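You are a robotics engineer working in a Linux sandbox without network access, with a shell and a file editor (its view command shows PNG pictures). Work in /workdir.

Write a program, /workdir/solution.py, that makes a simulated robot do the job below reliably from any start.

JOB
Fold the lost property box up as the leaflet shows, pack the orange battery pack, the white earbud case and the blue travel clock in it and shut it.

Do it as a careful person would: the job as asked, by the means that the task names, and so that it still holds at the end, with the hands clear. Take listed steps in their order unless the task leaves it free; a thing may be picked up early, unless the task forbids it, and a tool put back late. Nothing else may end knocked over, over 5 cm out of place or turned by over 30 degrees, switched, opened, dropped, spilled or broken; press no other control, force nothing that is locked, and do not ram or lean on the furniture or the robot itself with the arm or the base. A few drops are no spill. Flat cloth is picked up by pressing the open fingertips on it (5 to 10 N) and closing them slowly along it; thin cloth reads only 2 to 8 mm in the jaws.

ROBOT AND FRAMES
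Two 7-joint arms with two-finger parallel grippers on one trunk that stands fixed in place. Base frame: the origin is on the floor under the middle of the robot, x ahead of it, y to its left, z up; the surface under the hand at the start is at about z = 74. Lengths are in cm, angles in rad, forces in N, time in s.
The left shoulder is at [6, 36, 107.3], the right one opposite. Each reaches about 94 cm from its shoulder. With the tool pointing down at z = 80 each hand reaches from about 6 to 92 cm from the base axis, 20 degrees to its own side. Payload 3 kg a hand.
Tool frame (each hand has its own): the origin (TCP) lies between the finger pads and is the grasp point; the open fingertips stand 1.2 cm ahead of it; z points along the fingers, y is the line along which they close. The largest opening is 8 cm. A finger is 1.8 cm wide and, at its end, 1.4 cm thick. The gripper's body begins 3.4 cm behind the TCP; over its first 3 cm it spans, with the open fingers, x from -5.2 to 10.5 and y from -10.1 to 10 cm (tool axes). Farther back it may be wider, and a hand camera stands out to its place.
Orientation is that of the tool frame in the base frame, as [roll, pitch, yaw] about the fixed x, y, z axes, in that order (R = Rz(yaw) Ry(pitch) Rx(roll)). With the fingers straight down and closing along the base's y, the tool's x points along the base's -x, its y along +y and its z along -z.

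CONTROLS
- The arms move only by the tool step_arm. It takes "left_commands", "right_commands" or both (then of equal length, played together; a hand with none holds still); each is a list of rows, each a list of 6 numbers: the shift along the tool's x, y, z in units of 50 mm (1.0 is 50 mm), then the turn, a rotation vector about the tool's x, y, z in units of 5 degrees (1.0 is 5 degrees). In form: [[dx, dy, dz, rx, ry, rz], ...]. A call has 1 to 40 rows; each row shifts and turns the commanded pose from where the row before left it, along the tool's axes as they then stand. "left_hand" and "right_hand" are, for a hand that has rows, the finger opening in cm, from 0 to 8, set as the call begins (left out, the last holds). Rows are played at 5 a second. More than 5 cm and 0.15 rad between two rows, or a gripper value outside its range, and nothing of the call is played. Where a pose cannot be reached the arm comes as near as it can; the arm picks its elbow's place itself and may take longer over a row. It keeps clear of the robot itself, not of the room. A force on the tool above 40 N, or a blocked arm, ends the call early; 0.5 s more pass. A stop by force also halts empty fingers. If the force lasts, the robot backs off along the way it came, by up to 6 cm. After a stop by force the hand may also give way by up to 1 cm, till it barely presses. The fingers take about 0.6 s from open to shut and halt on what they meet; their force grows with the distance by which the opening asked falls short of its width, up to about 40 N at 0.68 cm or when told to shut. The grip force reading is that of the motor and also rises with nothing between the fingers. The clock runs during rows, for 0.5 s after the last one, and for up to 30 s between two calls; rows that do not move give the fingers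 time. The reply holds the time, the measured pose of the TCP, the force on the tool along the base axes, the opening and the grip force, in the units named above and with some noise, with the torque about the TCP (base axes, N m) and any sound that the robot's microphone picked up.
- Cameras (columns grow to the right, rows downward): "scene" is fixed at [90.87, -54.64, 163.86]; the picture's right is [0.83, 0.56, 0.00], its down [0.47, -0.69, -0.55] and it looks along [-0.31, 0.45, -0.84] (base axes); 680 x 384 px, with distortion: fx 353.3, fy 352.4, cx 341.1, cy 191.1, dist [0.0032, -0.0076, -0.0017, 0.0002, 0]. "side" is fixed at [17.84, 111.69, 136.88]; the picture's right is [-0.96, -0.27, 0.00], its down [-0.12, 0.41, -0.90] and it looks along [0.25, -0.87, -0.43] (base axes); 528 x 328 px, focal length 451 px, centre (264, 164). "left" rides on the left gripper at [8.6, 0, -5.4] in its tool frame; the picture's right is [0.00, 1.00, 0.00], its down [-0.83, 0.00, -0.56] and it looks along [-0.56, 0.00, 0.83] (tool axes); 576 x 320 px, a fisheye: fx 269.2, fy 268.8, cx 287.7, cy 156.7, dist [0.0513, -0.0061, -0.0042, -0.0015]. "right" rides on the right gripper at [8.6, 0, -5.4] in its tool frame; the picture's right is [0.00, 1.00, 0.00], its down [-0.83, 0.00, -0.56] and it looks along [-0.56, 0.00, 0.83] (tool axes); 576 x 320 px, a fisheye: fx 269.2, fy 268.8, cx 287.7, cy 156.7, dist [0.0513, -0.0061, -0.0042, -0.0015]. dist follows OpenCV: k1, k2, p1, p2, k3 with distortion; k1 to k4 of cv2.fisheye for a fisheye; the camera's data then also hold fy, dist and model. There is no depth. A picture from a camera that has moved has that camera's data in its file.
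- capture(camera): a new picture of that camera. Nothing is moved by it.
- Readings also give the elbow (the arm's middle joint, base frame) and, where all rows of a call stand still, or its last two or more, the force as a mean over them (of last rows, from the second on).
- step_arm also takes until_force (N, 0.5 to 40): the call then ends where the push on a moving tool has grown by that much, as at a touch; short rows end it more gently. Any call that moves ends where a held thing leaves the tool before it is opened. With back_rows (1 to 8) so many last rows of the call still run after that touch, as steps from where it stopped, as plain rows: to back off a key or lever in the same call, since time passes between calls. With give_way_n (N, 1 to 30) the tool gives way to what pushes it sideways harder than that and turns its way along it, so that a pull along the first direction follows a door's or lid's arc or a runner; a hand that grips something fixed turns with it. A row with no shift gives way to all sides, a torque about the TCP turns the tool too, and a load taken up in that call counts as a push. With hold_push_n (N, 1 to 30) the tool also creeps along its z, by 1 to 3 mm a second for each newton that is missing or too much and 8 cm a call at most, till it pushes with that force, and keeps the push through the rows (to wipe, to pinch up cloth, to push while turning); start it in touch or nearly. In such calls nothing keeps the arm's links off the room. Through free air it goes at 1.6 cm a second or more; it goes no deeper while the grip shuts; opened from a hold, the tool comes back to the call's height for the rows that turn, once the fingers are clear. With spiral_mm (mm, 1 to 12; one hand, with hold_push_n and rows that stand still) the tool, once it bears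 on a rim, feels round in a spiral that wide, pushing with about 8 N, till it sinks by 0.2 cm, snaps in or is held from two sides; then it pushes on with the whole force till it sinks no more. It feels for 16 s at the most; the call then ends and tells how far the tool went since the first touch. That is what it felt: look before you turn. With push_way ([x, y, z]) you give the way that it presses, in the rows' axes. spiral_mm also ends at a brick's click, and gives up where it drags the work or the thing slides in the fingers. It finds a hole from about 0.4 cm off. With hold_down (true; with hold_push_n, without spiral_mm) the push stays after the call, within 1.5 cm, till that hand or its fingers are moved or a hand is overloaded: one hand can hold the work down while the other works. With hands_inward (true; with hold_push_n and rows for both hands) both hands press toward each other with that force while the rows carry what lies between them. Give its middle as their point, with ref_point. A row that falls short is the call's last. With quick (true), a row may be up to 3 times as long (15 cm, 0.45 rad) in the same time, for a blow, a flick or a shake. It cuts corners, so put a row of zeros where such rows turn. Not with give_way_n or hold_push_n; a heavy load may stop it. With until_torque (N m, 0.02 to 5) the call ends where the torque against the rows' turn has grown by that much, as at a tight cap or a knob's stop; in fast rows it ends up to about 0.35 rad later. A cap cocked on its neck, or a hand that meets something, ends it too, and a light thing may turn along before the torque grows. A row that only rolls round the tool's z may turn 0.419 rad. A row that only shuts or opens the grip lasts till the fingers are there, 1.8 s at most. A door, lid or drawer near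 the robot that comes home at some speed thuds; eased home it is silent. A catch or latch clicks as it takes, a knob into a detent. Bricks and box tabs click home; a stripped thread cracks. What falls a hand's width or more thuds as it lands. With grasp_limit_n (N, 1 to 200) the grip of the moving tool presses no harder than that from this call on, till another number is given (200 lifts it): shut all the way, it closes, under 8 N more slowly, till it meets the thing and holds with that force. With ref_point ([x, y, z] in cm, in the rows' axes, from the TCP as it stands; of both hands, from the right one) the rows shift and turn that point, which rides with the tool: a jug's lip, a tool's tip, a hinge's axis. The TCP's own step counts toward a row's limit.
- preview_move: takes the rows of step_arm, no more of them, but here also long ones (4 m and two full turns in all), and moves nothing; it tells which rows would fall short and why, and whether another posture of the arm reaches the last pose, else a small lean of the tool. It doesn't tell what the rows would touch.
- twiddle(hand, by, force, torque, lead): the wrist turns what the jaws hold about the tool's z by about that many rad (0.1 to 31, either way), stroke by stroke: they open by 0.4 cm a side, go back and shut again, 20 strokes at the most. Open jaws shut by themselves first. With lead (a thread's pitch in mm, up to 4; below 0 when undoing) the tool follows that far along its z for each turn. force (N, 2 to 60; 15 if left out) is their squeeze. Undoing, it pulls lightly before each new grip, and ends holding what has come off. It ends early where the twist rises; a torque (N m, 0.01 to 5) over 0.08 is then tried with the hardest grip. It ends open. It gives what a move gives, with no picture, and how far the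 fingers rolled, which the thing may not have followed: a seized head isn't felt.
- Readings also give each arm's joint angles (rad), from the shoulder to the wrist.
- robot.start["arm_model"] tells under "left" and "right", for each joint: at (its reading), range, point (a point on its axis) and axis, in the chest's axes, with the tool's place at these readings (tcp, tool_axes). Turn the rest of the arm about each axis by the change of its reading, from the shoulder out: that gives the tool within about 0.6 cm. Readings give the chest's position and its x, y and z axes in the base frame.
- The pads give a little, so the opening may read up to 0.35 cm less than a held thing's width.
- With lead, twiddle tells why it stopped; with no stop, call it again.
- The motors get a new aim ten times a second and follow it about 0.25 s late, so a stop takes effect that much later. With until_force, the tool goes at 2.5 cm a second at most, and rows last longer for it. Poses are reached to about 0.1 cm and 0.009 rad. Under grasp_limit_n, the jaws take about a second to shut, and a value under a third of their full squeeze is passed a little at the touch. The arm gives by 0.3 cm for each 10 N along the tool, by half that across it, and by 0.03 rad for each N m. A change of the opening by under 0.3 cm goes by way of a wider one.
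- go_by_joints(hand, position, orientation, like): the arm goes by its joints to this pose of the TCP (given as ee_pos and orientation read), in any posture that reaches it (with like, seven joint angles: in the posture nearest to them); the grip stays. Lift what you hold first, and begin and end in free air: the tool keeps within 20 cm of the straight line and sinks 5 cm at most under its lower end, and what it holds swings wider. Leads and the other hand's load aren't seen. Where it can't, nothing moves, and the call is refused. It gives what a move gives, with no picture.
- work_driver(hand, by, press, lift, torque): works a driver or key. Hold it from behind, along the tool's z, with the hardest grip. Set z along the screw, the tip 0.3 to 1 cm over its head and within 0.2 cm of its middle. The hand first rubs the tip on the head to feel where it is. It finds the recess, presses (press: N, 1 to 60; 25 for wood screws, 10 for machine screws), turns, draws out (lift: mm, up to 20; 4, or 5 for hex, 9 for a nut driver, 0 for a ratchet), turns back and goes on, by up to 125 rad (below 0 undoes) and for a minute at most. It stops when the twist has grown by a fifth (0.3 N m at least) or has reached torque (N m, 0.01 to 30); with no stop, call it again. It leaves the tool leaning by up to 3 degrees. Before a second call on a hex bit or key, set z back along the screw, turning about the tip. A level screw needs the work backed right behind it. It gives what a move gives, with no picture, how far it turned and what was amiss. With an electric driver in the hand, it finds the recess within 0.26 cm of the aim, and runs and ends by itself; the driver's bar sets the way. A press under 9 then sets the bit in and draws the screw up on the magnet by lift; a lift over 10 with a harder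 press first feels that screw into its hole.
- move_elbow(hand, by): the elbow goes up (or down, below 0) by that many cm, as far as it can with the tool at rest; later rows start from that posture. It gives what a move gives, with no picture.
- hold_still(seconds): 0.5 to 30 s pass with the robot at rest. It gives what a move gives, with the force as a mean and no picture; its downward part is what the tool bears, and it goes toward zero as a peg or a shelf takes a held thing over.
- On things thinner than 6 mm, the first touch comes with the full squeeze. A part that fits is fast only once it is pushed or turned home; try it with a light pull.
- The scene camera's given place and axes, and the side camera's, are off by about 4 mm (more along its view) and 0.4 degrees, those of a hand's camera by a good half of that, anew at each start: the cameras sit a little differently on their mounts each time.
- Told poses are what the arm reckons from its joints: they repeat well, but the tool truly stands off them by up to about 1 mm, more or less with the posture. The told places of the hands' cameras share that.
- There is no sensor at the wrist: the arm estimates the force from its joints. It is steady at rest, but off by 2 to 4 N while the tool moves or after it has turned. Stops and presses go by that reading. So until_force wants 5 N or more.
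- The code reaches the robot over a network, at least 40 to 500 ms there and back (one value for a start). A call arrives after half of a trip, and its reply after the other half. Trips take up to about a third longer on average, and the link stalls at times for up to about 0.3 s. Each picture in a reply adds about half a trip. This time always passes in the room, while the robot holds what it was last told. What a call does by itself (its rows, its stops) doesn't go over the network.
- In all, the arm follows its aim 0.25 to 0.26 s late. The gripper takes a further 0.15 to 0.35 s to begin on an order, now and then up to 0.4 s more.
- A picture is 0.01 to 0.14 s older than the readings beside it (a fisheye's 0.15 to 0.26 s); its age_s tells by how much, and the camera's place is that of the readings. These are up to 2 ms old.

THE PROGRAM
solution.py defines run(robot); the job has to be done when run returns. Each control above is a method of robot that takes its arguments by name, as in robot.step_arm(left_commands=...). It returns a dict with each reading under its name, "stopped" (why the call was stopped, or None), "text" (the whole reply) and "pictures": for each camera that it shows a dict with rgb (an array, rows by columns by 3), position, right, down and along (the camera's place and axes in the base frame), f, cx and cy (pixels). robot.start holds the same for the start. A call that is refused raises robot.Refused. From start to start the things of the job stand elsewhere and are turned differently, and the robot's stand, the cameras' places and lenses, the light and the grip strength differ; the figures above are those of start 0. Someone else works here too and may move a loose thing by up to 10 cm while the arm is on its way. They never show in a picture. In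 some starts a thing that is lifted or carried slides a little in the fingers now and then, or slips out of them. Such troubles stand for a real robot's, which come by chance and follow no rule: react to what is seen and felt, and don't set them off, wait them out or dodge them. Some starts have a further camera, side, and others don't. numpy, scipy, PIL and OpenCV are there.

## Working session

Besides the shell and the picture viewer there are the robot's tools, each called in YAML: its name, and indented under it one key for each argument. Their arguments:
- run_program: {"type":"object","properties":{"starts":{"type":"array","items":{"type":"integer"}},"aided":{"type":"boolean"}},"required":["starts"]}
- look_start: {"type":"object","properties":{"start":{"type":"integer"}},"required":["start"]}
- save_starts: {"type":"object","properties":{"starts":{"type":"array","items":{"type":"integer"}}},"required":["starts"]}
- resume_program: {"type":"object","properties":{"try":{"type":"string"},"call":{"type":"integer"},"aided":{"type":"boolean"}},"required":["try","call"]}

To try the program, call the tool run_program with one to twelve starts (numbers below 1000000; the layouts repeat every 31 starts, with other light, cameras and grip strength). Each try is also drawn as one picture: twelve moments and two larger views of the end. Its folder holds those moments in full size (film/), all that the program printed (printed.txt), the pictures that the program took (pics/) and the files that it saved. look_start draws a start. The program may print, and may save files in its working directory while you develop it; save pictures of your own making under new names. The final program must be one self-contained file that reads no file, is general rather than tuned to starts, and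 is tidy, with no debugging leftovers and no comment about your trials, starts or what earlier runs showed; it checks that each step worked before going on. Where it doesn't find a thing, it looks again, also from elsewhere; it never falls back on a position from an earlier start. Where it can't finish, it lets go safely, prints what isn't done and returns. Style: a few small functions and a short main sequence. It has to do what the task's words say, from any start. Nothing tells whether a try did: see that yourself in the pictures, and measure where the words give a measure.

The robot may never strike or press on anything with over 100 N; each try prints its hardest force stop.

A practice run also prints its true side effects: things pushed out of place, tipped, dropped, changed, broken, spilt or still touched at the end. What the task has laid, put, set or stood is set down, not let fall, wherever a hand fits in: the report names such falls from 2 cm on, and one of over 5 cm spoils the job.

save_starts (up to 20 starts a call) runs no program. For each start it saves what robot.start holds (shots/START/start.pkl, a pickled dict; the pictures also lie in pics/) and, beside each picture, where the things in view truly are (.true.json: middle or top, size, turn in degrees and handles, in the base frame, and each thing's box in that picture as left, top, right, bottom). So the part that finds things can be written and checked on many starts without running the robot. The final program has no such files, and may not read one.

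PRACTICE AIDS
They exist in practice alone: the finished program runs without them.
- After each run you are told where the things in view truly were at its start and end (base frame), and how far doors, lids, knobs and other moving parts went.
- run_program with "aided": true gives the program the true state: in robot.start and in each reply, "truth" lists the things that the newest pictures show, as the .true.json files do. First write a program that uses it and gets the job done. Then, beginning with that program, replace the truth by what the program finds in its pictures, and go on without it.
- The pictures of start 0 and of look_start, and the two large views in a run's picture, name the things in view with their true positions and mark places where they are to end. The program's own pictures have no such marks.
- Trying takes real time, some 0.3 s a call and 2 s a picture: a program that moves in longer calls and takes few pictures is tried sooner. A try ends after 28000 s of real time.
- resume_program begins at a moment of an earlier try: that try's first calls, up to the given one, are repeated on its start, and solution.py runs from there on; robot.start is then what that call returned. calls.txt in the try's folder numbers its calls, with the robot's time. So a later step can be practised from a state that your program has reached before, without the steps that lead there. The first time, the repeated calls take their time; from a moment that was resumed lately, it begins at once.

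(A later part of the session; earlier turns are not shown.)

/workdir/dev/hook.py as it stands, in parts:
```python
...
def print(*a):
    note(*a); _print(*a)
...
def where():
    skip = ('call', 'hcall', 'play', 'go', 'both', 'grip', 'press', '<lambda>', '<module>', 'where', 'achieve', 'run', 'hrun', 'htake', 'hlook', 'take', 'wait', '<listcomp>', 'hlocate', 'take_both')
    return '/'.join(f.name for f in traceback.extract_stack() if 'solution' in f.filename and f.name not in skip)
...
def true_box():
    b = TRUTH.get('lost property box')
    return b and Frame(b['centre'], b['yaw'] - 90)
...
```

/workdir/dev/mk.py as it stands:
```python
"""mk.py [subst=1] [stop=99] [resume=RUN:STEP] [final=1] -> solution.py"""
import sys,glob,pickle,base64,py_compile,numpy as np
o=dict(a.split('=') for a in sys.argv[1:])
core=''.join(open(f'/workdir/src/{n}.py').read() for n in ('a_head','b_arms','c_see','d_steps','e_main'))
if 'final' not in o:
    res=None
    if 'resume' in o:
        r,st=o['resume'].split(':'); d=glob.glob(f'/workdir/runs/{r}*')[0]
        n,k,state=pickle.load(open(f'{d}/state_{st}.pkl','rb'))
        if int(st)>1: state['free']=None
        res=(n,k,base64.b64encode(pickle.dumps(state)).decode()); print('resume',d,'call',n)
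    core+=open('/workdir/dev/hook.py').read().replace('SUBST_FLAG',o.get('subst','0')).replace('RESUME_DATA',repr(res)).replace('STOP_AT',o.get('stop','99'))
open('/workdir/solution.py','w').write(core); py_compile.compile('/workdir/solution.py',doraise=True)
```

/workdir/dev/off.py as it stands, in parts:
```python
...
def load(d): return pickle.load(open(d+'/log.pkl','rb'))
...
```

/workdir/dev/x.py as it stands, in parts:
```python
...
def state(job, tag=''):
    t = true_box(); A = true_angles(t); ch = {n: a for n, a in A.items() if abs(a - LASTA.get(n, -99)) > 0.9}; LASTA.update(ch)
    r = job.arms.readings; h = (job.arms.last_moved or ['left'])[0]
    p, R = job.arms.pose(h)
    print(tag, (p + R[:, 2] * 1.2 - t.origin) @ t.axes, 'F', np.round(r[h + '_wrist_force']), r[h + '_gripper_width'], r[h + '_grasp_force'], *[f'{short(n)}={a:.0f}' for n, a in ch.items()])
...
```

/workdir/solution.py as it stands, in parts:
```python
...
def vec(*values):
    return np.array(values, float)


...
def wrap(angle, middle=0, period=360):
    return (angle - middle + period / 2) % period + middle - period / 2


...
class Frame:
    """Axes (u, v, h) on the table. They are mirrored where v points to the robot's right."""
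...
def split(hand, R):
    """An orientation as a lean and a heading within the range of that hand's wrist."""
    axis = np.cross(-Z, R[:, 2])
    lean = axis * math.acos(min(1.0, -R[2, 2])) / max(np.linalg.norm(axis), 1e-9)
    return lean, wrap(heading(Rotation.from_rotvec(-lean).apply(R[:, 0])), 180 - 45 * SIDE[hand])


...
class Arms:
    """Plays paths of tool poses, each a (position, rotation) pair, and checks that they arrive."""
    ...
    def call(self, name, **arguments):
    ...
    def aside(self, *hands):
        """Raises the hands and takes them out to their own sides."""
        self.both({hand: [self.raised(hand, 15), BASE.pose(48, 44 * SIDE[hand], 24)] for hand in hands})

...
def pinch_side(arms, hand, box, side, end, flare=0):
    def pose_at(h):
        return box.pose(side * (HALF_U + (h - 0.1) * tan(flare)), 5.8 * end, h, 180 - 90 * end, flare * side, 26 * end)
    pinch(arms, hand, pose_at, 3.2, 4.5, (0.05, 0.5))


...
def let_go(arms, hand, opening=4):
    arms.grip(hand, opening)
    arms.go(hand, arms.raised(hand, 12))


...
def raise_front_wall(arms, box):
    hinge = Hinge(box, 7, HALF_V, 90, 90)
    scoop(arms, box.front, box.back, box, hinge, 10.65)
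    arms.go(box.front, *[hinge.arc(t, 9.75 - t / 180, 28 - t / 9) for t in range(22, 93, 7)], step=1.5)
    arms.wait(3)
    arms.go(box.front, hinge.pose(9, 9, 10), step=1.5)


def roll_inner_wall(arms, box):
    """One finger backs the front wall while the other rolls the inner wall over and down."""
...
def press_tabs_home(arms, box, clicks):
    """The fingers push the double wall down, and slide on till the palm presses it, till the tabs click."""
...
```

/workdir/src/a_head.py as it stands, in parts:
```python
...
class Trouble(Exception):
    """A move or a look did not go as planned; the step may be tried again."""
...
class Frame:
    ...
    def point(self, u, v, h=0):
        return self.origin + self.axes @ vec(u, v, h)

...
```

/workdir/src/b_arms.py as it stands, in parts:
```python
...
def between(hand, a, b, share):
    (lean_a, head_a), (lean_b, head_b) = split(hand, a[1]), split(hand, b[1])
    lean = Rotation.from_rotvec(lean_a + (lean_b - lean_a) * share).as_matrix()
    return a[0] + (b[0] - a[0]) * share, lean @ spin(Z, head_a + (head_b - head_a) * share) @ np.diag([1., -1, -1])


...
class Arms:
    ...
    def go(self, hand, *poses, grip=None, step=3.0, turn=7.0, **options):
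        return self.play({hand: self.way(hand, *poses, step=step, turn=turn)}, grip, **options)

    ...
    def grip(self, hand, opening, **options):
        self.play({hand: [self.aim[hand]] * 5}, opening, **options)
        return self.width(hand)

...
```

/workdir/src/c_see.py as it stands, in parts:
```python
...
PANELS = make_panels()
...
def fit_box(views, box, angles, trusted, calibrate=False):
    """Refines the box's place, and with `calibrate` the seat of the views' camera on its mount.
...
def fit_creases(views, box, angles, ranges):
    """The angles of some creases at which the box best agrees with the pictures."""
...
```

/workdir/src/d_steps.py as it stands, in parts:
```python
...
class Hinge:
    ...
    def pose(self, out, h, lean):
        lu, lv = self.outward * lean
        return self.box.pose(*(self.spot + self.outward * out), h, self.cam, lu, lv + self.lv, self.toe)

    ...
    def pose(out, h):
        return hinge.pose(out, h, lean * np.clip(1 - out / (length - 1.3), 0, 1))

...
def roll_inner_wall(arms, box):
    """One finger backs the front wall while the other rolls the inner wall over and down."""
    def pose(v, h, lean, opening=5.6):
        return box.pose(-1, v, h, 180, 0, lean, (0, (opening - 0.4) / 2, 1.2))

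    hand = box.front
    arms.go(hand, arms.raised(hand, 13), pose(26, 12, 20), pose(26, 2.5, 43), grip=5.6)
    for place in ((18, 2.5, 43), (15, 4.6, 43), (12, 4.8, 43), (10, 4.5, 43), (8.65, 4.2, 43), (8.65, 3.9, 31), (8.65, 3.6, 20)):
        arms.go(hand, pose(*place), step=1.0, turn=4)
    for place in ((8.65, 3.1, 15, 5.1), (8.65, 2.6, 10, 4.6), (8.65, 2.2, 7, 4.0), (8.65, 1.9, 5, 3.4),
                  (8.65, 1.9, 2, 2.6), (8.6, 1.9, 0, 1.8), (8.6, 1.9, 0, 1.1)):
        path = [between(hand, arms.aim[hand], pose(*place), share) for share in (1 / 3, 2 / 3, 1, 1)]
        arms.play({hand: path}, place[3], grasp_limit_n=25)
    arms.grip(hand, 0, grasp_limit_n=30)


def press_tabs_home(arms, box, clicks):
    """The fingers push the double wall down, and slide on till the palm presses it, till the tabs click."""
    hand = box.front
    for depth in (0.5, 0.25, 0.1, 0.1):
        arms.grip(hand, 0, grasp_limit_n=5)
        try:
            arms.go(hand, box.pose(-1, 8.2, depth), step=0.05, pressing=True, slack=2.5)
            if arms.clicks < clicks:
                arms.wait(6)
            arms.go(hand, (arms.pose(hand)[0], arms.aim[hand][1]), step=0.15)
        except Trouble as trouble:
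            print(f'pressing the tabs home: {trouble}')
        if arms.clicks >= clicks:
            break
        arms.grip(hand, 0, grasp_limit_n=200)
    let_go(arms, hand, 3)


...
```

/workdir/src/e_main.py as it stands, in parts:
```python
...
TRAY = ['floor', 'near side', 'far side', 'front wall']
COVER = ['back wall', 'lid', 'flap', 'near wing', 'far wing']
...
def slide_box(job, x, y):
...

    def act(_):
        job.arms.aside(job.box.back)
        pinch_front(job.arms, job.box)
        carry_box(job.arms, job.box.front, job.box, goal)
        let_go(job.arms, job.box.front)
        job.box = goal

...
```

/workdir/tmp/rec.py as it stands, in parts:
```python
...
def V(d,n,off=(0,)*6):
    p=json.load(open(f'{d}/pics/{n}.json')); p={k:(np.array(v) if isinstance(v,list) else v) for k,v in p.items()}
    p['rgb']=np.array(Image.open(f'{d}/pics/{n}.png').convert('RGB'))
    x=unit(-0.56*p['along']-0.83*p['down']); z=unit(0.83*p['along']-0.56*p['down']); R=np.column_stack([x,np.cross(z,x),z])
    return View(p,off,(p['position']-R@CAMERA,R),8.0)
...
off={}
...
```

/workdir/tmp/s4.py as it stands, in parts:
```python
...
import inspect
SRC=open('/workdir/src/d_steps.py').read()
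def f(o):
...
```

```bash
cd /workdir && cat > tmp/e270.py <<'E'
def body(job):
    job.offsets = {'left': vec(-0.082, -0.106, 0.276, -0.04, -0.012, 0.419), 'right': vec(-0.253, -0.15, 0.464, -0.307, 0.201, 0.199)}
    job.edge = 40
    job.arms.call('capture', camera='scene')
    t = true_box(); print('true', t.origin, t.course)
    job.box = Frame((50.59, -2.19), 85.79)
    state(job, 'start')
    play = Arms.play
    def logged(self, *a, **k):
        try:
            return play(self, *a, **k)
        finally:
            self.call('capture', camera='scene')
            t = true_box(); d = (t.origin - job.box.origin) @ job.box.axes
            state(job, f'{where().split("/")[-2][:12]} d={d[:2]},{wrap(t.course - job.box.course):.1f}')
    job.arms.aside(job.box.front)
    pinch_side(job.arms, job.box.back, job.box, 1, -1)
    Arms.play = logged
    raise_front_wall(job.arms, job.box)
    roll_inner_wall(job.arms, job.box)
    let_go(job.arms, job.box.back)
    job.arms.aside(job.box.back)
    press_tabs_home(job.arms, job.box, 2)
E
python3 dev/x.py tmp/e270.py
```

```text
(no output)
```

resume_program:
  try: "076_start270"
  call: 207
  aided: true

```text
start 270: the program ran to its end; ended at 510 s after 67 calls; force stops 0; side effects: none; picture: runs/077_start270/film.png
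truly, at the start (base frame, cm): lost property box middle [61.5, -7.3, 74.1], turned 168.0 degrees; orange battery pack middle [79.6, -39.5, 75.0], turned 87.0 degrees; lost property box inside top [61.5, -7.4, 74.2], turned 168.0 degrees; white earbud case middle [75.6, -49.5, 75.1], turned -176.0 degrees; blue travel clock middle [63.0, 19.4, 74.9], turned 110.0 degrees; lost property box lid flap middle [55.0, -38.7, 74.1], turned to 0.0 degrees (shut 90.0, open 0.0); lost property box right lid wing middle [46.0, -26.6, 74.1], turned to 0.0 degrees (shut 90.0, open 0.0); lost property box lid middle [57.1, -28.6, 74.1], turned to 0.0 degrees (shut 90.0, open 0.0); lost property box right front ear middle [51.9, 6.1, 74.1], turned to -0.0 degrees (shut 90.0, open 0.0); lost property box inner wall middle [65.0, 9.1, 74.1], turned to -0.0 degrees (shut 90.0, open 0.0); lost property box wall top middle [64.4, 6.3, 74.1], turned to -0.0 degrees (shut 90.0, open 0.0); lost property box front wall middle [63.8, 3.6, 74.1], turned to -0.0 degrees (shut 90.0, open 0.0); lost property box right back ear middle [47.4, -15.6, 74.1], turned to 0.0 degrees (shut 90.0, open 0.0); lost property box right side middle [49.6, -4.8, 74.1], turned to 0.0 degrees (shut 90.0, open 0.0); lost property box left lid wing middle [68.1, -31.3, 74.1], turned to 0.0 degrees (shut 90.0, open 0.0); lost property box back wall middle [59.3, -18.1, 74.1], turned to -0.0 degrees (shut 90.0, open 0.0)
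truly, at the end (base frame, cm): lost property box middle [50.8, -2.2, 74.1], turned 176.0 degrees; orange battery pack middle [79.6, -39.5, 75.0], turned 87.0 degrees; lost property box inside top [50.8, -2.3, 74.2], turned 176.0 degrees; white earbud case middle [75.6, -49.5, 75.1], turned -176.0 degrees; blue travel clock middle [73.5, 19.5, 74.9], turned 89.0 degrees; lost property box wall top middle [51.4, 6.0, 79.3], turned to 90.1 degrees (shut 90.0, open 0.0); lost property box inner wall middle [51.4, 5.7, 76.7], turned to 89.1 degrees (shut 90.0, open 0.0); lost property box front wall middle [51.4, 6.3, 76.7], turned to 89.5 degrees (shut 90.0, open 0.0); lost property box right front ear middle [44.7, 6.5, 76.7], turned to 89.6 degrees (shut 90.0, open 0.0); lost property box left front ear middle [58.1, 5.5, 76.7], turned to 89.6 degrees (shut 90.0, open 0.0); lost property box right side middle [41.2, -1.5, 76.7], turned to 89.3 degrees (shut 90.0, open 0.0); lost property box left side middle [60.4, -2.9, 76.7], turned to 90.0 degrees (shut 90.0, open 0.0); lost property box right back ear middle [43.4, -10.1, 76.7], turned to 86.5 degrees (shut 90.0, open 0.0); lost property box left back ear middle [57.0, -10.9, 76.7], turned to 89.4 degrees (shut 90.0, open 0.0); lost property box back wall middle [50.0, -13.2, 74.1], turned to 0.0 degrees (shut 90.0, open 0.0); lost property box lid flap middle [48.5, -34.2, 74.1], turned to 0.2 degrees (shut 90.0, open 0.0)
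truly, parts that move: lost property box lid flap turns from 90 (shut) to 0 (open) degrees: 0 at the start, 0 to 0.2 on the way, 0.2 at the end; lost property box right lid wing turns from 90 (shut) to 0 (open) degrees: 0 at the start, 0 to 0.1 on the way, 0.1 at the end; lost property box lid turns from 90 (shut) to 0 (open) degrees: 0 at the start, -2.1 to 4.6 on the way, -0 at the end; lost property box right front ear turns from 90 (shut) to 0 (open) degrees: -0 at the start, -54.2 to 141.4 on the way, 89.6 at the end; lost property box inner wall turns from 90 (shut) to 0 (open) degrees: -0 at the start, -0.1 to 105.2 on the way, 89.1 at the end; lost property box wall top turns from 90 (shut) to 0 (open) degrees: -0 at the start, -0.2 to 102.3 on the way, 90.1 at the end; lost property box front wall turns from 90 (shut) to 0 (open) degrees: -0 at the start, -1.7 to 90.6 on the way, 89.5 at the end; lost property box right back ear turns from 90 (shut) to 0 (open) degrees: 0 at the start, -55.8 to 158.6 on the way, 86.5 at the end
 -2.] 0.0 27.2 FW=2 WT=2 IW=2 NBE=87 NFE=76 FS=90 FFE=82
tip_back d=[-0.18 -0.12],0.2 [ 9.7  -5.89  3.23] F [ 0. -2.  1.] 0.17 37.3 FW=13 WT=8 IW=8 BW=0 lid=-0
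raise_front_ d=[-0.1   0.08],-0.8 [7.03 9.06 9.02] F [ 0.  1. -2.] 0.0 26.6 FW=88 WT=6 IW=6 NFE=89 FFE=90
raise_front_ d=[-0.1   0.08],-0.8 [ 6.81 18.35  8.85] F [-0.  0. -2.] 0.0 26.3 FW=46 WT=1 IW=1 NFE=82 FFE=87
roll_inner_w d=[-0.1   0.08],-0.8 [-1.18 23.99  4.31] F [ 0. -0. -0.] 5.61 0.0
roll_inner_w d=[-0.1   0.08],-0.8 [-1.2  16.06  4.31] F [ 0. -1. -1.] 5.61 0.1 FW=58
roll_inner_w d=[-0.1   0.08],-0.8 [-1.04 13.02  6.43] F [ 1. -1. -1.] 5.61 0.0 FW=80 WT=2 NS=81 NFE=88 FFE=89
roll_inner_w d=[-0.18 -0.12],0.2 [-0.84 10.24  6.58] F [1. 2. 1.] 5.59 0.0 FW=90 WT=11 IW=9 NFE=91
roll_inner_w d=[-0.18 -0.12],0.2 [-0.7   8.27  6.29] F [-2.  0.  1.] 5.59 0.1 WT=30 IW=14 NFE=94 FFE=91
roll_inner_w d=[-0.18 -0.12],0.2 [-0.8   6.89  5.98] F [-1. -0.  2.] 5.61 0.1 WT=43 NS=83 NFE=95 FFE=95
roll_inner_w d=[-0.18 -0.12],0.2 [-0.82  6.5   5.26] F [1. 0. 3.] 5.61 0.0 WT=60 NS=86 FFE=92
roll_inner_w d=[-0.09 -0.02],0.2 [-0.84  6.21  4.43] F [ 0. -0.  2.] 5.61 0.3 WT=78 IW=12 NS=88 FFE=90
roll_inner_w d=[-0.09 -0.02],0.2 [-0.91  6.42  3.73] F [ 2. -1.  1.] 5.12 0.6 FW=88 WT=94 NS=89 NFE=90
roll_inner_w d=[-0.1   0.08],-0.8 [-0.94  6.43  2.99] F [ 1. -0.  2.] 4.62 0.1 FW=90 WT=100 IW=17
roll_inner_w d=[0.   0.09],-0.8 [-1.15  6.76  2.44] F [ 0. -1.  2.] 4.01 0.5 WT=102 IW=27
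roll_inner_w d=[0.   0.09],-0.8 [-1.08  7.04  1.95] F [-1. -2.  3.] 3.44 0.5 FW=90 IW=38
roll_inner_w d=[-0.    0.19],-0.8 [-1.09  7.33  1.95] F [-0. -2.  2.] 2.6 1.2 IW=47
roll_inner_w d=[-0.    0.19],-0.8 [-1.13  7.72  1.91] F [ 1. -2. -0.] 1.78 1.0 WT=101 IW=61
roll_inner_w d=[-0.01  0.29],-0.8 [-1.07  7.89  1.94] F [ 1. -4.  2.] 1.47 14.8 FW=89 WT=92 IW=75
roll_inner_w d=[0.   0.09],-0.8 [-1.17  8.24  2.  ] F [-3.  0.  4.] 0.61 35.3 WT=75 IW=105
let_go d=[ 0.11 -0.  ],-0.8 [ 9.46 -5.81  3.1 ] F [-0.  0.  0.] 3.97 0.1
let_go d=[0.21 0.01],0.2 [ 9.29 -6.   10.98] F [-0. -0. -0.] 3.97 0.0
aside d=[0.21 0.01],0.2 [  0.15 -41.92  23.92] F [-0.  2. -1.] 3.97 0.0
press_tabs_h d=[0.21 0.01],0.2 [-1.15  8.31  2.  ] F [-1. -0.  4.] 0.61 36.1
press_tabs_h d=[0.21 0.01],0.2 [-1.09  8.3   0.78] F [-2. -0. 11.] 0.65 4.4 WT=90 IW=90
press_tabs_h d=[0.21 0.01],0.2 [-1.08  8.31  0.78] F [-2. -2.  5.] 0.65 4.4
let_go d=[0.21 0.01],0.2 [-1.09  8.31  0.79] F [-1. -2.  0.] 2.94 0.1 IW=89
let_go d=[0.21 0.01],0.2 [-0.99  8.4  10.57] F [-1. -1.  0.] 2.94 0.1
```

```bash
cd /workdir && head -12 runs/077_start270/printed.txt | cut -c1-200; cat > tmp/estate.py <<'E'
def body(job):
    job.arms.call('capture', camera='scene')
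    job.arms.call('capture', camera='side')
    job.arms.call('capture', camera='left')
    job.arms.last_moved = ['left']
    t = true_box(); print('true', t.origin, t.course)
    state(job, 'now')
    job.arms.last_moved = ['right']
    state(job, 'right')
E
python3 dev/x.py tmp/estate.py
```

```text
true [50.5 -2.2 74. ] 86.0
start [ 0.6  12.04 22.36] F [-1. -1.  1.] 8.0 0.0 FW=0 WT=-0 IW=-0 BW=-0 lid=0 flap=0 NFE=82 FS=85 FW=1 FBE=91 FFE=84
scoop d=[-0.1   0.08],0.2 [ 7.15 22.69  2.28] F [-0.  1. -1.] 0.0 26.6 NS=85 NW=0 NBE=92 FS=90
scoop d=[-0.62  0.35],0.2 [ 8.29 -6.18  8.96] F [1. 1. 4.] 0.19 37.7 FW=-2 BW=1 lid=-1 NBE=88 FS=92 FBE=90 FFE=83
scoop d=[-0.5   0.05],-0.8 [ 7.26 18.79  2.16] F [-1.  7. -2.] 0.0 27.2 FW=2 WT=2 IW=2 NBE=87 NFE=76 FS=90 FFE=82
tip_back d=[-0.18 -0.12],0.2 [ 9.7  -5.89  3.23] F [ 0. -2.  1.] 0.17 37.3 FW=13 WT=8 IW=8 BW=0 lid=-0
raise_front_ d=[-0.1   0.08],-0.8 [7.03 9.06 9.02] F [ 0.  1. -2.] 0.0 26.6 FW=88 WT=6 IW=6 NFE=89 FFE=90
raise_front_ d=[-0.1   0.08],-0.8 [ 6.81 18.35  8.85] F [-0.  0. -2.] 0.0 26.3 FW=46 WT=1 IW=1 NFE=82 FFE=87
roll_inner_w d=[-0.1   0.08],-0.8 [-1.18 23.99  4.31] F [ 0. -0. -0.] 5.61 0.0
roll_inner_w d=[-0.1   0.08],-0.8 [-1.2  16.06  4.31] F [ 0. -1. -1.] 5.61 0.1 FW=58
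roll_inner_w d=[-0.1   0.08],-0.8 [-1.04 13.02  6.43] F [ 1. -1. -1.] 5.61 0.0 FW=80 WT=2 NS=81 NFE=88 FFE=89
roll_inner_w d=[-0.18 -0.12],0.2 [-0.84 10.24  6.58] F [1. 2. 1.] 5.59 0.0 FW=90 WT=11 IW=9 NFE=91
```

resume_program:
  try: "076_start270"
  call: 234
  aided: true

```text
start 270: the program ran to its end; ended at 486 s after 4 calls; force stops 0; side effects: parcel front is still touched; parcel left side is still touched; parcel inner is still touched; picture: runs/078_start270/film.png
truly, at the start (base frame, cm): lost property box middle [61.5, -7.3, 74.1], turned 168.0 degrees; orange battery pack middle [79.6, -39.5, 75.0], turned 87.0 degrees; lost property box inside top [61.5, -7.4, 74.2], turned 168.0 degrees; white earbud case middle [75.6, -49.5, 75.1], turned -176.0 degrees; blue travel clock middle [63.0, 19.4, 74.9], turned 110.0 degrees; lost property box lid flap middle [55.0, -38.7, 74.1], turned to 0.0 degrees (shut 90.0, open 0.0); lost property box right lid wing middle [46.0, -26.6, 74.1], turned to 0.0 degrees (shut 90.0, open 0.0); lost property box lid middle [57.1, -28.6, 74.1], turned to 0.0 degrees (shut 90.0, open 0.0); lost property box right front ear middle [51.9, 6.1, 74.1], turned to -0.0 degrees (shut 90.0, open 0.0); lost property box inner wall middle [65.0, 9.1, 74.1], turned to -0.0 degrees (shut 90.0, open 0.0); lost property box wall top middle [64.4, 6.3, 74.1], turned to -0.0 degrees (shut 90.0, open 0.0); lost property box front wall middle [63.8, 3.6, 74.1], turned to -0.0 degrees (shut 90.0, open 0.0); lost property box right back ear middle [47.4, -15.6, 74.1], turned to 0.0 degrees (shut 90.0, open 0.0); lost property box right side middle [49.6, -4.8, 74.1], turned to 0.0 degrees (shut 90.0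, open 0.0); lost property box left lid wing middle [68.1, -31.3, 74.1], turned to 0.0 degrees (shut 90.0, open 0.0); lost property box back wall middle [59.3, -18.1, 74.1], turned to -0.0 degrees (shut 90.0, open 0.0)
truly, at the end (base frame, cm): lost property box middle [50.7, -2.5, 74.4], turned 176.0 degrees; orange battery pack middle [79.6, -39.5, 75.0], turned 87.0 degrees; white earbud case middle [75.6, -49.5, 75.1], turned -176.0 degrees; blue travel clock middle [73.5, 19.5, 74.9], turned 89.0 degrees; lost property box front wall middle [51.3, 7.3, 76.7], turned to 59.6 degrees (shut 90.0, open 0.0); lost property box inner wall middle [51.3, 5.7, 79.7], turned to 16.6 degrees (shut 90.0, open 0.0); lost property box wall top middle [51.4, 8.4, 79.0], turned to 91.6 degrees (shut 90.0, open 0.0); lost property box left back ear middle [56.9, -11.1, 76.8], turned to 90.4 degrees (shut 90.0, open 0.0); lost property box right front ear middle [44.6, 6.3, 77.1], turned to 88.0 degrees (shut 90.0, open 0.0); lost property box left side middle [60.2, -3.1, 76.9], turned to 90.4 degrees (shut 90.0, open 0.0); lost property box left front ear middle [57.9, 5.4, 76.9], turned to 88.6 degrees (shut 90.0, open 0.0); lost property box back wall middle [49.9, -13.5, 74.3], turned to -0.3 degrees (shut 90.0, open 0.0); lost property box right side middle [41.1, -1.8, 77.1], turned to 89.3 degrees (shut 90.0, open 0.0); lost property box left lid wing middle [60.5, -25.3, 74.2], turned to 1.1 degrees (shut 90.0, open 0.0); lost property box right back ear middle [43.3, -10.3, 77.0], turned to 88.6 degrees (shut 90.0, open 0.0); lost property box lid middle [49.2, -24.2, 74.2], turned to 0.1 degrees (shut 90.0, open 0.0)
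truly, parts that move: lost property box lid flap turns from 90 (shut) to 0 (open) degrees: 0 at the start, 0 to 0.1 on the way, 0.1 at the end; lost property box right lid wing turns from 90 (shut) to 0 (open) degrees: 0 at the start, 0 to 0.1 on the way, 0.1 at the end; lost property box lid turns from 90 (shut) to 0 (open) degrees: 0 at the start, -1.1 to 0.1 on the way, 0.1 at the end; lost property box right front ear turns from 90 (shut) to 0 (open) degrees: -0 at the start, -0 to 95.2 on the way, 88 at the end; lost property box inner wall turns from 90 (shut) to 0 (open) degrees: -0 at the start, -0.1 to 16.6 on the way, 16.6 at the end; lost property box wall top turns from 90 (shut) to 0 (open) degrees: -0 at the start, -0.1 to 91.6 on the way, 91.6 at the end; lost property box front wall turns from 90 (shut) to 0 (open) degrees: -0 at the start, -0.7 to 90.6 on the way, 59.6 at the end; lost property box right back ear turns from 90 (shut) to 0 (open) degrees: 0 at the start, 0 to 92 on the way, 88.6 at the end
true [50.7 -2.5 74. ] 86.0
now [-1.11  8.66  1.67] F [1. 7. 0.] 3.42 25.5 FW=60 WT=92 IW=17 BW=-0 NS=89 NBE=89 NFE=88 FS=90 FW=1 FBE=90 FFE=89
right [ 9.61 -5.85  3.4 ] F [-0. -7.  1.] 0.17 37.1
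```

resume_program:
  try: "076_start270"
  call: 226
  aided: true

```text
start 270: the program ran to its end; ended at 472 s after 4 calls; force stops 0; side effects: parcel inner is still touched; parcel left side is still touched; picture: runs/079_start270/film.png
truly, at the start (base frame, cm): lost property box middle [61.5, -7.3, 74.1], turned 168.0 degrees; orange battery pack middle [79.6, -39.5, 75.0], turned 87.0 degrees; lost property box inside top [61.5, -7.4, 74.2], turned 168.0 degrees; white earbud case middle [75.6, -49.5, 75.1], turned -176.0 degrees; blue travel clock middle [63.0, 19.4, 74.9], turned 110.0 degrees; lost property box lid flap middle [55.0, -38.7, 74.1], turned to 0.0 degrees (shut 90.0, open 0.0); lost property box right lid wing middle [46.0, -26.6, 74.1], turned to 0.0 degrees (shut 90.0, open 0.0); lost property box lid middle [57.1, -28.6, 74.1], turned to 0.0 degrees (shut 90.0, open 0.0); lost property box right front ear middle [51.9, 6.1, 74.1], turned to -0.0 degrees (shut 90.0, open 0.0); lost property box inner wall middle [65.0, 9.1, 74.1], turned to -0.0 degrees (shut 90.0, open 0.0); lost property box wall top middle [64.4, 6.3, 74.1], turned to -0.0 degrees (shut 90.0, open 0.0); lost property box front wall middle [63.8, 3.6, 74.1], turned to -0.0 degrees (shut 90.0, open 0.0); lost property box right back ear middle [47.4, -15.6, 74.1], turned to 0.0 degrees (shut 90.0, open 0.0); lost property box right side middle [49.6, -4.8, 74.1], turned to 0.0 degrees (shut 90.0, open 0.0); lost property box left lid wing middle [68.1, -31.3, 74.1], turned to 0.0 degrees (shut 90.0, open 0.0); lost property box back wall middle [59.3, -18.1, 74.1], turned to -0.0 degrees (shut 90.0, open 0.0)
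truly, at the end (base frame, cm): lost property box middle [50.7, -2.0, 74.1], turned 175.0 degrees; orange battery pack middle [79.6, -39.5, 75.0], turned 87.0 degrees; white earbud case middle [75.6, -49.5, 75.1], turned -176.0 degrees; blue travel clock middle [73.5, 19.5, 74.9], turned 89.0 degrees; lost property box inner wall middle [51.1, 3.4, 79.4], turned to 14.7 degrees (shut 90.0, open 0.0); lost property box wall top middle [51.4, 6.2, 79.4], turned to 75.9 degrees (shut 90.0, open 0.0); lost property box front wall middle [51.4, 6.4, 76.7], turned to 90.5 degrees (shut 90.0, open 0.0); lost property box left back ear middle [56.8, -10.8, 76.7], turned to 90.4 degrees (shut 90.0, open 0.0); lost property box right front ear middle [44.6, 6.5, 76.8], turned to 95.1 degrees (shut 90.0, open 0.0); lost property box left side middle [60.2, -2.8, 76.7], turned to 89.9 degrees (shut 90.0, open 0.0); lost property box right side middle [41.0, -1.2, 76.7], turned to 87.6 degrees (shut 90.0, open 0.0); lost property box back wall middle [49.7, -13.0, 74.1], turned to -0.0 degrees (shut 90.0, open 0.0); lost property box right back ear middle [43.1, -9.7, 76.8], turned to 88.6 degrees (shut 90.0, open 0.0); lost property box left lid wing middle [60.0, -25.0, 74.2], turned to 1.1 degrees (shut 90.0, open 0.0); lost property box lid middle [48.8, -23.7, 74.1], turned to 0.0 degrees (shut 90.0, open 0.0); lost property box right lid wing middle [37.5, -23.1, 74.1], turned to 0.1 degrees (shut 90.0, open 0.0)
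truly, parts that move: lost property box lid flap turns from 90 (shut) to 0 (open) degrees: 0 at the start, 0 to 0.1 on the way, 0.1 at the end; lost property box right lid wing turns from 90 (shut) to 0 (open) degrees: 0 at the start, 0 to 0.1 on the way, 0.1 at the end; lost property box lid turns from 90 (shut) to 0 (open) degrees: 0 at the start, -1.1 to 0.1 on the way, 0 at the end; lost property box right front ear turns from 90 (shut) to 0 (open) degrees: -0 at the start, -0 to 95.2 on the way, 95.1 at the end; lost property box inner wall turns from 90 (shut) to 0 (open) degrees: -0 at the start, -0.1 to 16.4 on the way, 14.7 at the end; lost property box wall top turns from 90 (shut) to 0 (open) degrees: -0 at the start, -0.1 to 75.9 on the way, 75.9 at the end; lost property box front wall turns from 90 (shut) to 0 (open) degrees: -0 at the start, -0.7 to 90.6 on the way, 90.5 at the end; lost property box right back ear turns from 90 (shut) to 0 (open) degrees: 0 at the start, 0 to 92 on the way, 88.6 at the end
true [50.7 -2.  74. ] 85.0
now [-1.14  6.03  4.48] F [ 0. -0.  3.] 5.61 0.2 FW=90 WT=76 IW=15 BW=-0 NS=88 NBE=89 NFE=95 FS=90 FW=1 FBE=90 FFE=90
right [ 9.6  -5.92  3.23] F [-0.  1. -1.] 0.17 37.6
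```

resume_program:
  try: "076_start270"
  call: 227
  aided: true

```text
start 270: the program ran to its end; ended at 474 s after 4 calls; force stops 0; side effects: parcel front is still touched; parcel left side is still touched; parcel inner is still touched; picture: runs/080_start270/film.png
truly, at the start (base frame, cm): lost property box middle [61.5, -7.3, 74.1], turned 168.0 degrees; orange battery pack middle [79.6, -39.5, 75.0], turned 87.0 degrees; lost property box inside top [61.5, -7.4, 74.2], turned 168.0 degrees; white earbud case middle [75.6, -49.5, 75.1], turned -176.0 degrees; blue travel clock middle [63.0, 19.4, 74.9], turned 110.0 degrees; lost property box lid flap middle [55.0, -38.7, 74.1], turned to 0.0 degrees (shut 90.0, open 0.0); lost property box right lid wing middle [46.0, -26.6, 74.1], turned to 0.0 degrees (shut 90.0, open 0.0); lost property box lid middle [57.1, -28.6, 74.1], turned to 0.0 degrees (shut 90.0, open 0.0); lost property box right front ear middle [51.9, 6.1, 74.1], turned to -0.0 degrees (shut 90.0, open 0.0); lost property box inner wall middle [65.0, 9.1, 74.1], turned to -0.0 degrees (shut 90.0, open 0.0); lost property box wall top middle [64.4, 6.3, 74.1], turned to -0.0 degrees (shut 90.0, open 0.0); lost property box front wall middle [63.8, 3.6, 74.1], turned to -0.0 degrees (shut 90.0, open 0.0); lost property box right back ear middle [47.4, -15.6, 74.1], turned to 0.0 degrees (shut 90.0, open 0.0); lost property box right side middle [49.6, -4.8, 74.1], turned to 0.0 degrees (shut 90.0, open 0.0); lost property box left lid wing middle [68.1, -31.3, 74.1], turned to 0.0 degrees (shut 90.0, open 0.0); lost property box back wall middle [59.3, -18.1, 74.1], turned to -0.0 degrees (shut 90.0,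 open 0.0)
truly, at the end (base frame, cm): lost property box middle [50.7, -2.0, 74.1], turned 175.0 degrees; orange battery pack middle [79.6, -39.5, 75.0], turned 87.0 degrees; white earbud case middle [75.6, -49.5, 75.1], turned -176.0 degrees; blue travel clock middle [73.5, 19.5, 74.9], turned 89.0 degrees; lost property box wall top middle [51.4, 6.4, 79.5], turned to 48.0 degrees (shut 90.0, open 0.0); lost property box inner wall middle [51.2, 4.2, 81.3], turned to 5.0 degrees (shut 90.0, open 0.0); lost property box front wall middle [51.4, 6.5, 76.8], turned to 88.2 degrees (shut 90.0, open 0.0); lost property box left back ear middle [56.8, -10.8, 76.7], turned to 90.4 degrees (shut 90.0, open 0.0); lost property box right front ear middle [44.7, 6.7, 76.8], turned to 89.5 degrees (shut 90.0, open 0.0); lost property box left side middle [60.2, -2.8, 76.8], turned to 90.0 degrees (shut 90.0, open 0.0); lost property box left front ear middle [58.0, 5.6, 76.7], turned to 89.5 degrees (shut 90.0, open 0.0); lost property box right side middle [41.1, -1.2, 76.8], turned to 89.2 degrees (shut 90.0, open 0.0); lost property box back wall middle [49.8, -13.1, 74.1], turned to -0.1 degrees (shut 90.0, open 0.0); lost property box right back ear middle [43.2, -9.7, 76.7], turned to 88.6 degrees (shut 90.0, open 0.0); lost property box left lid wing middle [60.1, -25.0, 74.1], turned to 1.1 degrees (shut 90.0, open 0.0); lost property box lid middle [48.9, -23.7, 74.1], turned to 0.1 degrees (shut 90.0, open 0.0)
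truly, parts that move: lost property box lid flap turns from 90 (shut) to 0 (open) degrees: 0 at the start, 0 to 0 on the way, 0 at the end; lost property box right lid wing turns from 90 (shut) to 0 (open) degrees: 0 at the start, 0 to 0.1 on the way, 0.1 at the end; lost property box lid turns from 90 (shut) to 0 (open) degrees: 0 at the start, 0 to 0.1 on the way, 0.1 at the end; lost property box right front ear turns from 90 (shut) to 0 (open) degrees: -0 at the start, -0 to 95.1 on the way, 89.5 at the end; lost property box inner wall turns from 90 (shut) to 0 (open) degrees: -0 at the start, -0 to 15 on the way, 5 at the end; lost property box wall top turns from 90 (shut) to 0 (open) degrees: -0 at the start, -0 to 75.8 on the way, 48 at the end; lost property box front wall turns from 90 (shut) to 0 (open) degrees: -0 at the start, -0 to 90.5 on the way, 88.2 at the end; lost property box right back ear turns from 90 (shut) to 0 (open) degrees: 0 at the start, 0 to 88.6 on the way, 88.6 at the end
true [50.7 -2.  74. ] 85.0
now [-1.21  6.2   3.63] F [-0. -1.  0.] 5.08 0.7 FW=88 WT=48 IW=5 BW=-0 lid=0 NS=89 NW=0 NBE=89 NFE=90 FS=90 FW=1 FBE=90 FFE=90
right [ 9.62 -5.93  3.26] F [2. 0. 0.] 0.17 37.6
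```

```bash
cd /workdir && cat > tmp/wid.py <<'E'
import glob,pickle,numpy as np
out=[]
for f in sorted(glob.glob('runs/0[4-7]*/log.pkl'))[-70:]:
    try: L,_=pickle.load(open(f,'rb'))
    except Exception: continue
    r=[l for l in L if l[1].endswith('roll_inner_wall') and l[3].get('grasp_limit_n')==30]
    for l in r:
        h='left' if 'left_hand' in l[3] else 'right'
        out.append(l[4][h+'_gripper_width'])
print(len(out),sorted(out))
E
timeout 200 python3 tmp/wid.py
cat >> tmp/rec.py <<'E'
A={n:90 for n in PANELS if n not in COVER+['floor']}
for a,b in ((243,245),(306,308),(338,340),(371,373)):
    vs=[V(d,f'{a}_left',off['left']),V(d,f'{b}_right',off['right'])]
    for t in (TRAY+COVER,['near side','far side']+COVER,COVER):
        bx,s=fit_box(vs,box,A,t); print(a,len(t),bx.origin[:2],round(bx.course,1),round(s,2),end=' | ')
    box=bx
    print(fit_creases(vs,bx,{**A,'wall top':0,'inner wall':0},{'front wall':(0,90)}))
E
timeout 200 python3 -u tmp/rec.py | tail -4
```

```text
48 [0.59, 0.6, 0.6, 0.6, 0.61, 0.61, 0.61, 0.61, 0.61, 0.61, 0.61, 0.61, 0.61, 0.61, 0.61, 0.62, 0.62, 0.62, 0.62, 0.62, 0.62, 0.62, 0.62, 0.62, 0.63, 0.63, 0.63, 0.63, 0.63, 0.63, 0.63, 0.63, 0.63, 0.63, 0.63, 0.63, 0.63, 0.63, 0.63, 0.64, 0.64, 0.65, 0.65, 0.65, 0.65, 0.65, 0.65, 0.76]
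243 9 [50.36 -2.18] 86.3 0.56 | 243 7 [50.35 -2.16] 86.3 0.7 | 243 5 [50.69 -2.22] 85.6 0.98 | {'front wall': -1}
306 9 [52.35 -0.08] 82.2 0.69 | 306 7 [52.34 -0.06] 82.3 0.93 | 306 5 [52.35 -0.07] 82.2 0.99 | {'front wall': 74}
338 9 [52.77 -0.7 ] 82.3 0.65 | 338 7 [52.77 -0.7 ] 82.3 0.86 | 338 5 [52.88 -0.72] 82.0 0.97 | {'front wall': 69}
371 9 [53.03 -1.22] 82.4 0.66 | 371 7 [53.03 -1.22] 82.4 0.88 | 371 5 [53.05 -1.23] 82.3 0.97 | {'front wall': 71}
```

```bash
cd /workdir && python3 - <<'E'
import re
p='src/d_steps.py'; s=open(p).read()
old=s[s.index("    for place in ((18, 2.5, 43)"):s.index("def press_tabs_home")]
new='''    for place in ((18, 2.5, 43), (15, 4.6, 43), (12, 4.8, 43), (10, 4.5, 43), (8.65, 4.2, 43)):
        arms.go(hand, pose(*place), step=1.0, turn=4)
    for place in ((8.65, 3.9, 31, 5.1), (8.65, 3.6, 20, 4.7), (8.65, 3.1, 15, 4.3), (8.65, 2.6, 10, 3.9), (8.65, 2.2, 7, 3.5),
                  (8.65, 1.9, 5, 3.1), (8.65, 1.9, 2, 2.6), (8.6, 1.9, 0, 1.8), (8.6, 1.9, 0, 1.1)):
        path = [between(hand, arms.aim[hand], pose(*place), share) for share in (1 / 3, 2 / 3, 1, 1)]
        arms.play({hand: path}, place[3], grasp_limit_n=25)
    if arms.grip(hand, 0, grasp_limit_n=30) > 1.3:
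        raise Trouble('the inner wall has not come down')


'''
s=s.replace(old,new); open(p,'w').write(s)
p='src/e_main.py'; s=open(p).read()
old='''    def act(_):
        job.arms.aside(job.box.front)
        pinch_side(job.arms, job.box.back, job.box, 1, -1)
        raise_front_wall(job.arms, job.box)
'''
new='''    def lies_flat():
        straight = {**job.angles, 'wall top': 0, 'inner wall': 0}
        return fit_creases(job.views, job.box, straight, {'front wall': (0, 90)})['front wall'] < 25

    def act(n):
        job.arms.aside(job.box.front)
        pinch_side(job.arms, job.box.back, job.box, 1, -1)
        if n == 0 or lies_flat():
            raise_front_wall(job.arms, job.box)
'''
assert old in s; s=s.replace(old,new); open(p,'w').write(s)
E
cat > tmp/eroll.py <<'E'
def body(job):
    job.offsets = {'left': vec(-0.082, -0.106, 0.276, -0.04, -0.012, 0.419), 'right': vec(-0.253, -0.15, 0.464, -0.307, 0.201, 0.199)}
    job.edge = 40
    job.arms.call('capture', camera='scene')
    t = true_box(); job.box = Frame(t.point(0, DV), COURSE)
    if RETRY:
        job.arms.aside(job.box.front)
        pinch_side(job.arms, job.box.back, job.box, 1, -1)
    play = Arms.play
    def logged(self, paths, grip=None, **k):
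        try:
            if LAG and k.get('grasp_limit_n') == 25 and grip > 3:
                (h, path), = paths.items()
                play(self, {h: path[:2]}, None, pressing=True); paths = {h: path[2:]}
            return play(self, paths, grip, **k)
        finally:
            self.call('capture', camera='scene')
            state(job, '')
    Arms.play = logged
    roll_inner_wall(job.arms, job.box)
    Arms.play = play
    let_go(job.arms, job.box.back)
    job.arms.aside(job.box.back)
    press_tabs_home(job.arms, job.box, 2)
    job.arms.call('capture', camera='scene'); state(job, f'end clicks={job.arms.clicks}')
E
mkexp(){ (echo "DV, COURSE, LAG, RETRY = $1"; cat tmp/eroll.py) > tmp/e_.py; python3 dev/x.py tmp/e_.py; }; mkexp "-0.45, 85.8, 1, 0"
```

```text
(no output)
```

resume_program:
  try: "076_start270"
  call: 218
  aided: true

```text
start 270: the program ran to its end; ended at 517 s after 51 calls; force stops 0; side effects: none; picture: runs/081_start270/film.png
truly, at the start (base frame, cm): lost property box middle [61.5, -7.3, 74.1], turned 168.0 degrees; orange battery pack middle [79.6, -39.5, 75.0], turned 87.0 degrees; lost property box inside top [61.5, -7.4, 74.2], turned 168.0 degrees; white earbud case middle [75.6, -49.5, 75.1], turned -176.0 degrees; blue travel clock middle [63.0, 19.4, 74.9], turned 110.0 degrees; lost property box lid flap middle [55.0, -38.7, 74.1], turned to 0.0 degrees (shut 90.0, open 0.0); lost property box right lid wing middle [46.0, -26.6, 74.1], turned to 0.0 degrees (shut 90.0, open 0.0); lost property box lid middle [57.1, -28.6, 74.1], turned to 0.0 degrees (shut 90.0, open 0.0); lost property box right front ear middle [51.9, 6.1, 74.1], turned to -0.0 degrees (shut 90.0, open 0.0); lost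 property box inner wall middle [65.0, 9.1, 74.1], turned to -0.0 degrees (shut 90.0, open 0.0); lost property box wall top middle [64.4, 6.3, 74.1], turned to -0.0 degrees (shut 90.0, open 0.0); lost property box front wall middle [63.8, 3.6, 74.1], turned to -0.0 degrees (shut 90.0, open 0.0); lost property box right back ear middle [47.4, -15.6, 74.1], turned to 0.0 degrees (shut 90.0, open 0.0); lost property box right side middle [49.6, -4.8, 74.1], turned to 0.0 degrees (shut 90.0, open 0.0); lost property box left lid wing middle [68.1, -31.3, 74.1], turned to 0.0 degrees (shut 90.0, open 0.0); lost property box back wall middle [59.3, -18.1, 74.1], turned to -0.0 degrees (shut 90.0, open 0.0)
truly, at the end (base frame, cm): lost property box middle [50.8, -2.6, 74.1], turned 176.0 degrees; orange battery pack middle [79.6, -39.5, 75.0], turned 87.0 degrees; lost property box inside top [50.8, -2.7, 74.2], turned 176.0 degrees; white earbud case middle [75.6, -49.5, 75.1], turned -176.0 degrees; blue travel clock middle [73.5, 19.5, 74.9], turned 89.0 degrees; lost property box wall top middle [51.4, 5.7, 79.3], turned to 88.3 degrees (shut 90.0, open 0.0); lost property box inner wall middle [51.4, 5.4, 76.8], turned to 90.9 degrees (shut 90.0, open 0.0); lost property box front wall middle [51.4, 5.9, 76.7], turned to 89.5 degrees (shut 90.0, open 0.0); lost property box right front ear middle [44.7, 6.1, 76.7], turned to 89.6 degrees (shut 90.0, open 0.0); lost property box left front ear middle [58.0, 5.2, 76.7], turned to 89.6 degrees (shut 90.0, open 0.0); lost property box right side middle [41.2, -1.9, 76.7], turned to 90.0 degrees (shut 90.0, open 0.0); lost property box left side middle [60.3, -3.3, 76.7], turned to 90.3 degrees (shut 90.0, open 0.0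); lost property box right back ear middle [43.4, -10.3, 76.7], turned to 88.6 degrees (shut 90.0, open 0.0); lost property box left back ear middle [57.0, -11.3, 76.7], turned to 90.4 degrees (shut 90.0, open 0.0); lost property box back wall middle [50.0, -13.6, 74.1], turned to -0.1 degrees (shut 90.0, open 0.0); lost property box lid flap middle [48.4, -34.6, 74.1], turned to 0.9 degrees (shut 90.0, open 0.0)
truly, parts that move: lost property box lid flap turns from 90 (shut) to 0 (open) degrees: 0 at the start, 0 to 1 on the way, 0.9 at the end; lost property box right lid wing turns from 90 (shut) to 0 (open) degrees: 0 at the start, 0 to 0.1 on the way, 0.1 at the end; lost property box lid turns from 90 (shut) to 0 (open) degrees: 0 at the start, -1.1 to 0.1 on the way, 0.1 at the end; lost property box right front ear turns from 90 (shut) to 0 (open) degrees: -0 at the start, -0 to 95.5 on the way, 89.6 at the end; lost property box inner wall turns from 90 (shut) to 0 (open) degrees: -0 at the start, -0.1 to 106.1 on the way, 90.9 at the end; lost property box wall top turns from 90 (shut) to 0 (open) degrees: -0 at the start, -0.1 to 102.7 on the way, 88.3 at the end; lost property box front wall turns from 90 (shut) to 0 (open) degrees: -0 at the start, -0.7 to 90.6 on the way, 89.5 at the end; lost property box right back ear turns from 90 (shut) to 0 (open) degrees: 0 at the start, 0 to 92 on the way, 88.6 at the end
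 [-1.38 23.66  4.31] F [ 0. -0. -0.] 5.61 0.0 FW=46 WT=1 IW=1 BW=-0 lid=0 NBE=89 NFE=82 FS=90 FW=1 FBE=90 FFE=88
 [-1.34 15.6   4.28] F [ 0. -1. -0.] 5.61 0.1 FW=60 NFE=84
 [-1.15 12.7   6.33] F [ 1. -1. -1.] 5.61 0.0 FW=82 WT=2 NS=82 NFE=88 FS=91 FFE=90
 [-0.93  9.9   6.6 ] F [0. 3. 1.] 5.56 0.1 FW=91 WT=14 IW=12 NFE=92
 [-0.83  7.81  6.29] F [-1.  1.  1.] 5.59 0.0 WT=34 NFE=94 FS=90 FFE=94
 [-0.92  6.56  6.01] F [-0.  1.  2.] 5.61 0.1 WT=45 IW=14 NS=83 NFE=95
 [-0.87  6.39  5.08] F [-1.  2.  2.] 5.14 1.3 WT=65 IW=12 NS=86 FFE=92
 [-0.94  6.3   4.36] F [-1.  1.  2.] 4.77 0.6 WT=83 IW=11 NS=88 FFE=90
 [-0.94  6.21  3.64] F [ 1. -0.  1.] 5.12 0.9 FW=89 WT=96 IW=9 NS=90 NFE=90
 [-0.92  6.69  2.91] F [-1.  3.  3.] 3.74 2.7 FW=90 WT=102 IW=20
 [-0.9   6.85  2.4 ] F [1. 2. 4.] 3.55 2.6 IW=30
 [-0.85  7.06  2.07] F [ 1. -1.  1.] 3.11 2.3 IW=39
 [-1.12  7.26  1.99] F [ 1. -2.  1.] 2.62 1.3 IW=46
 [-1.14  7.67  1.87] F [ 1. -0.  2.] 1.83 1.5 IW=58
 [-1.14  7.91  1.92] F [-1. -2.  3.] 1.49 19.2 FW=90 WT=93 IW=73
 [-1.13  8.32  1.93] F [-2.  3.  4.] 0.61 29.9 WT=74 IW=106
end clicks=2 [-0.95  8.37 10.68] F [-1. -2. -0.] 3.02 0.0 WT=88 IW=91 flap=1
```

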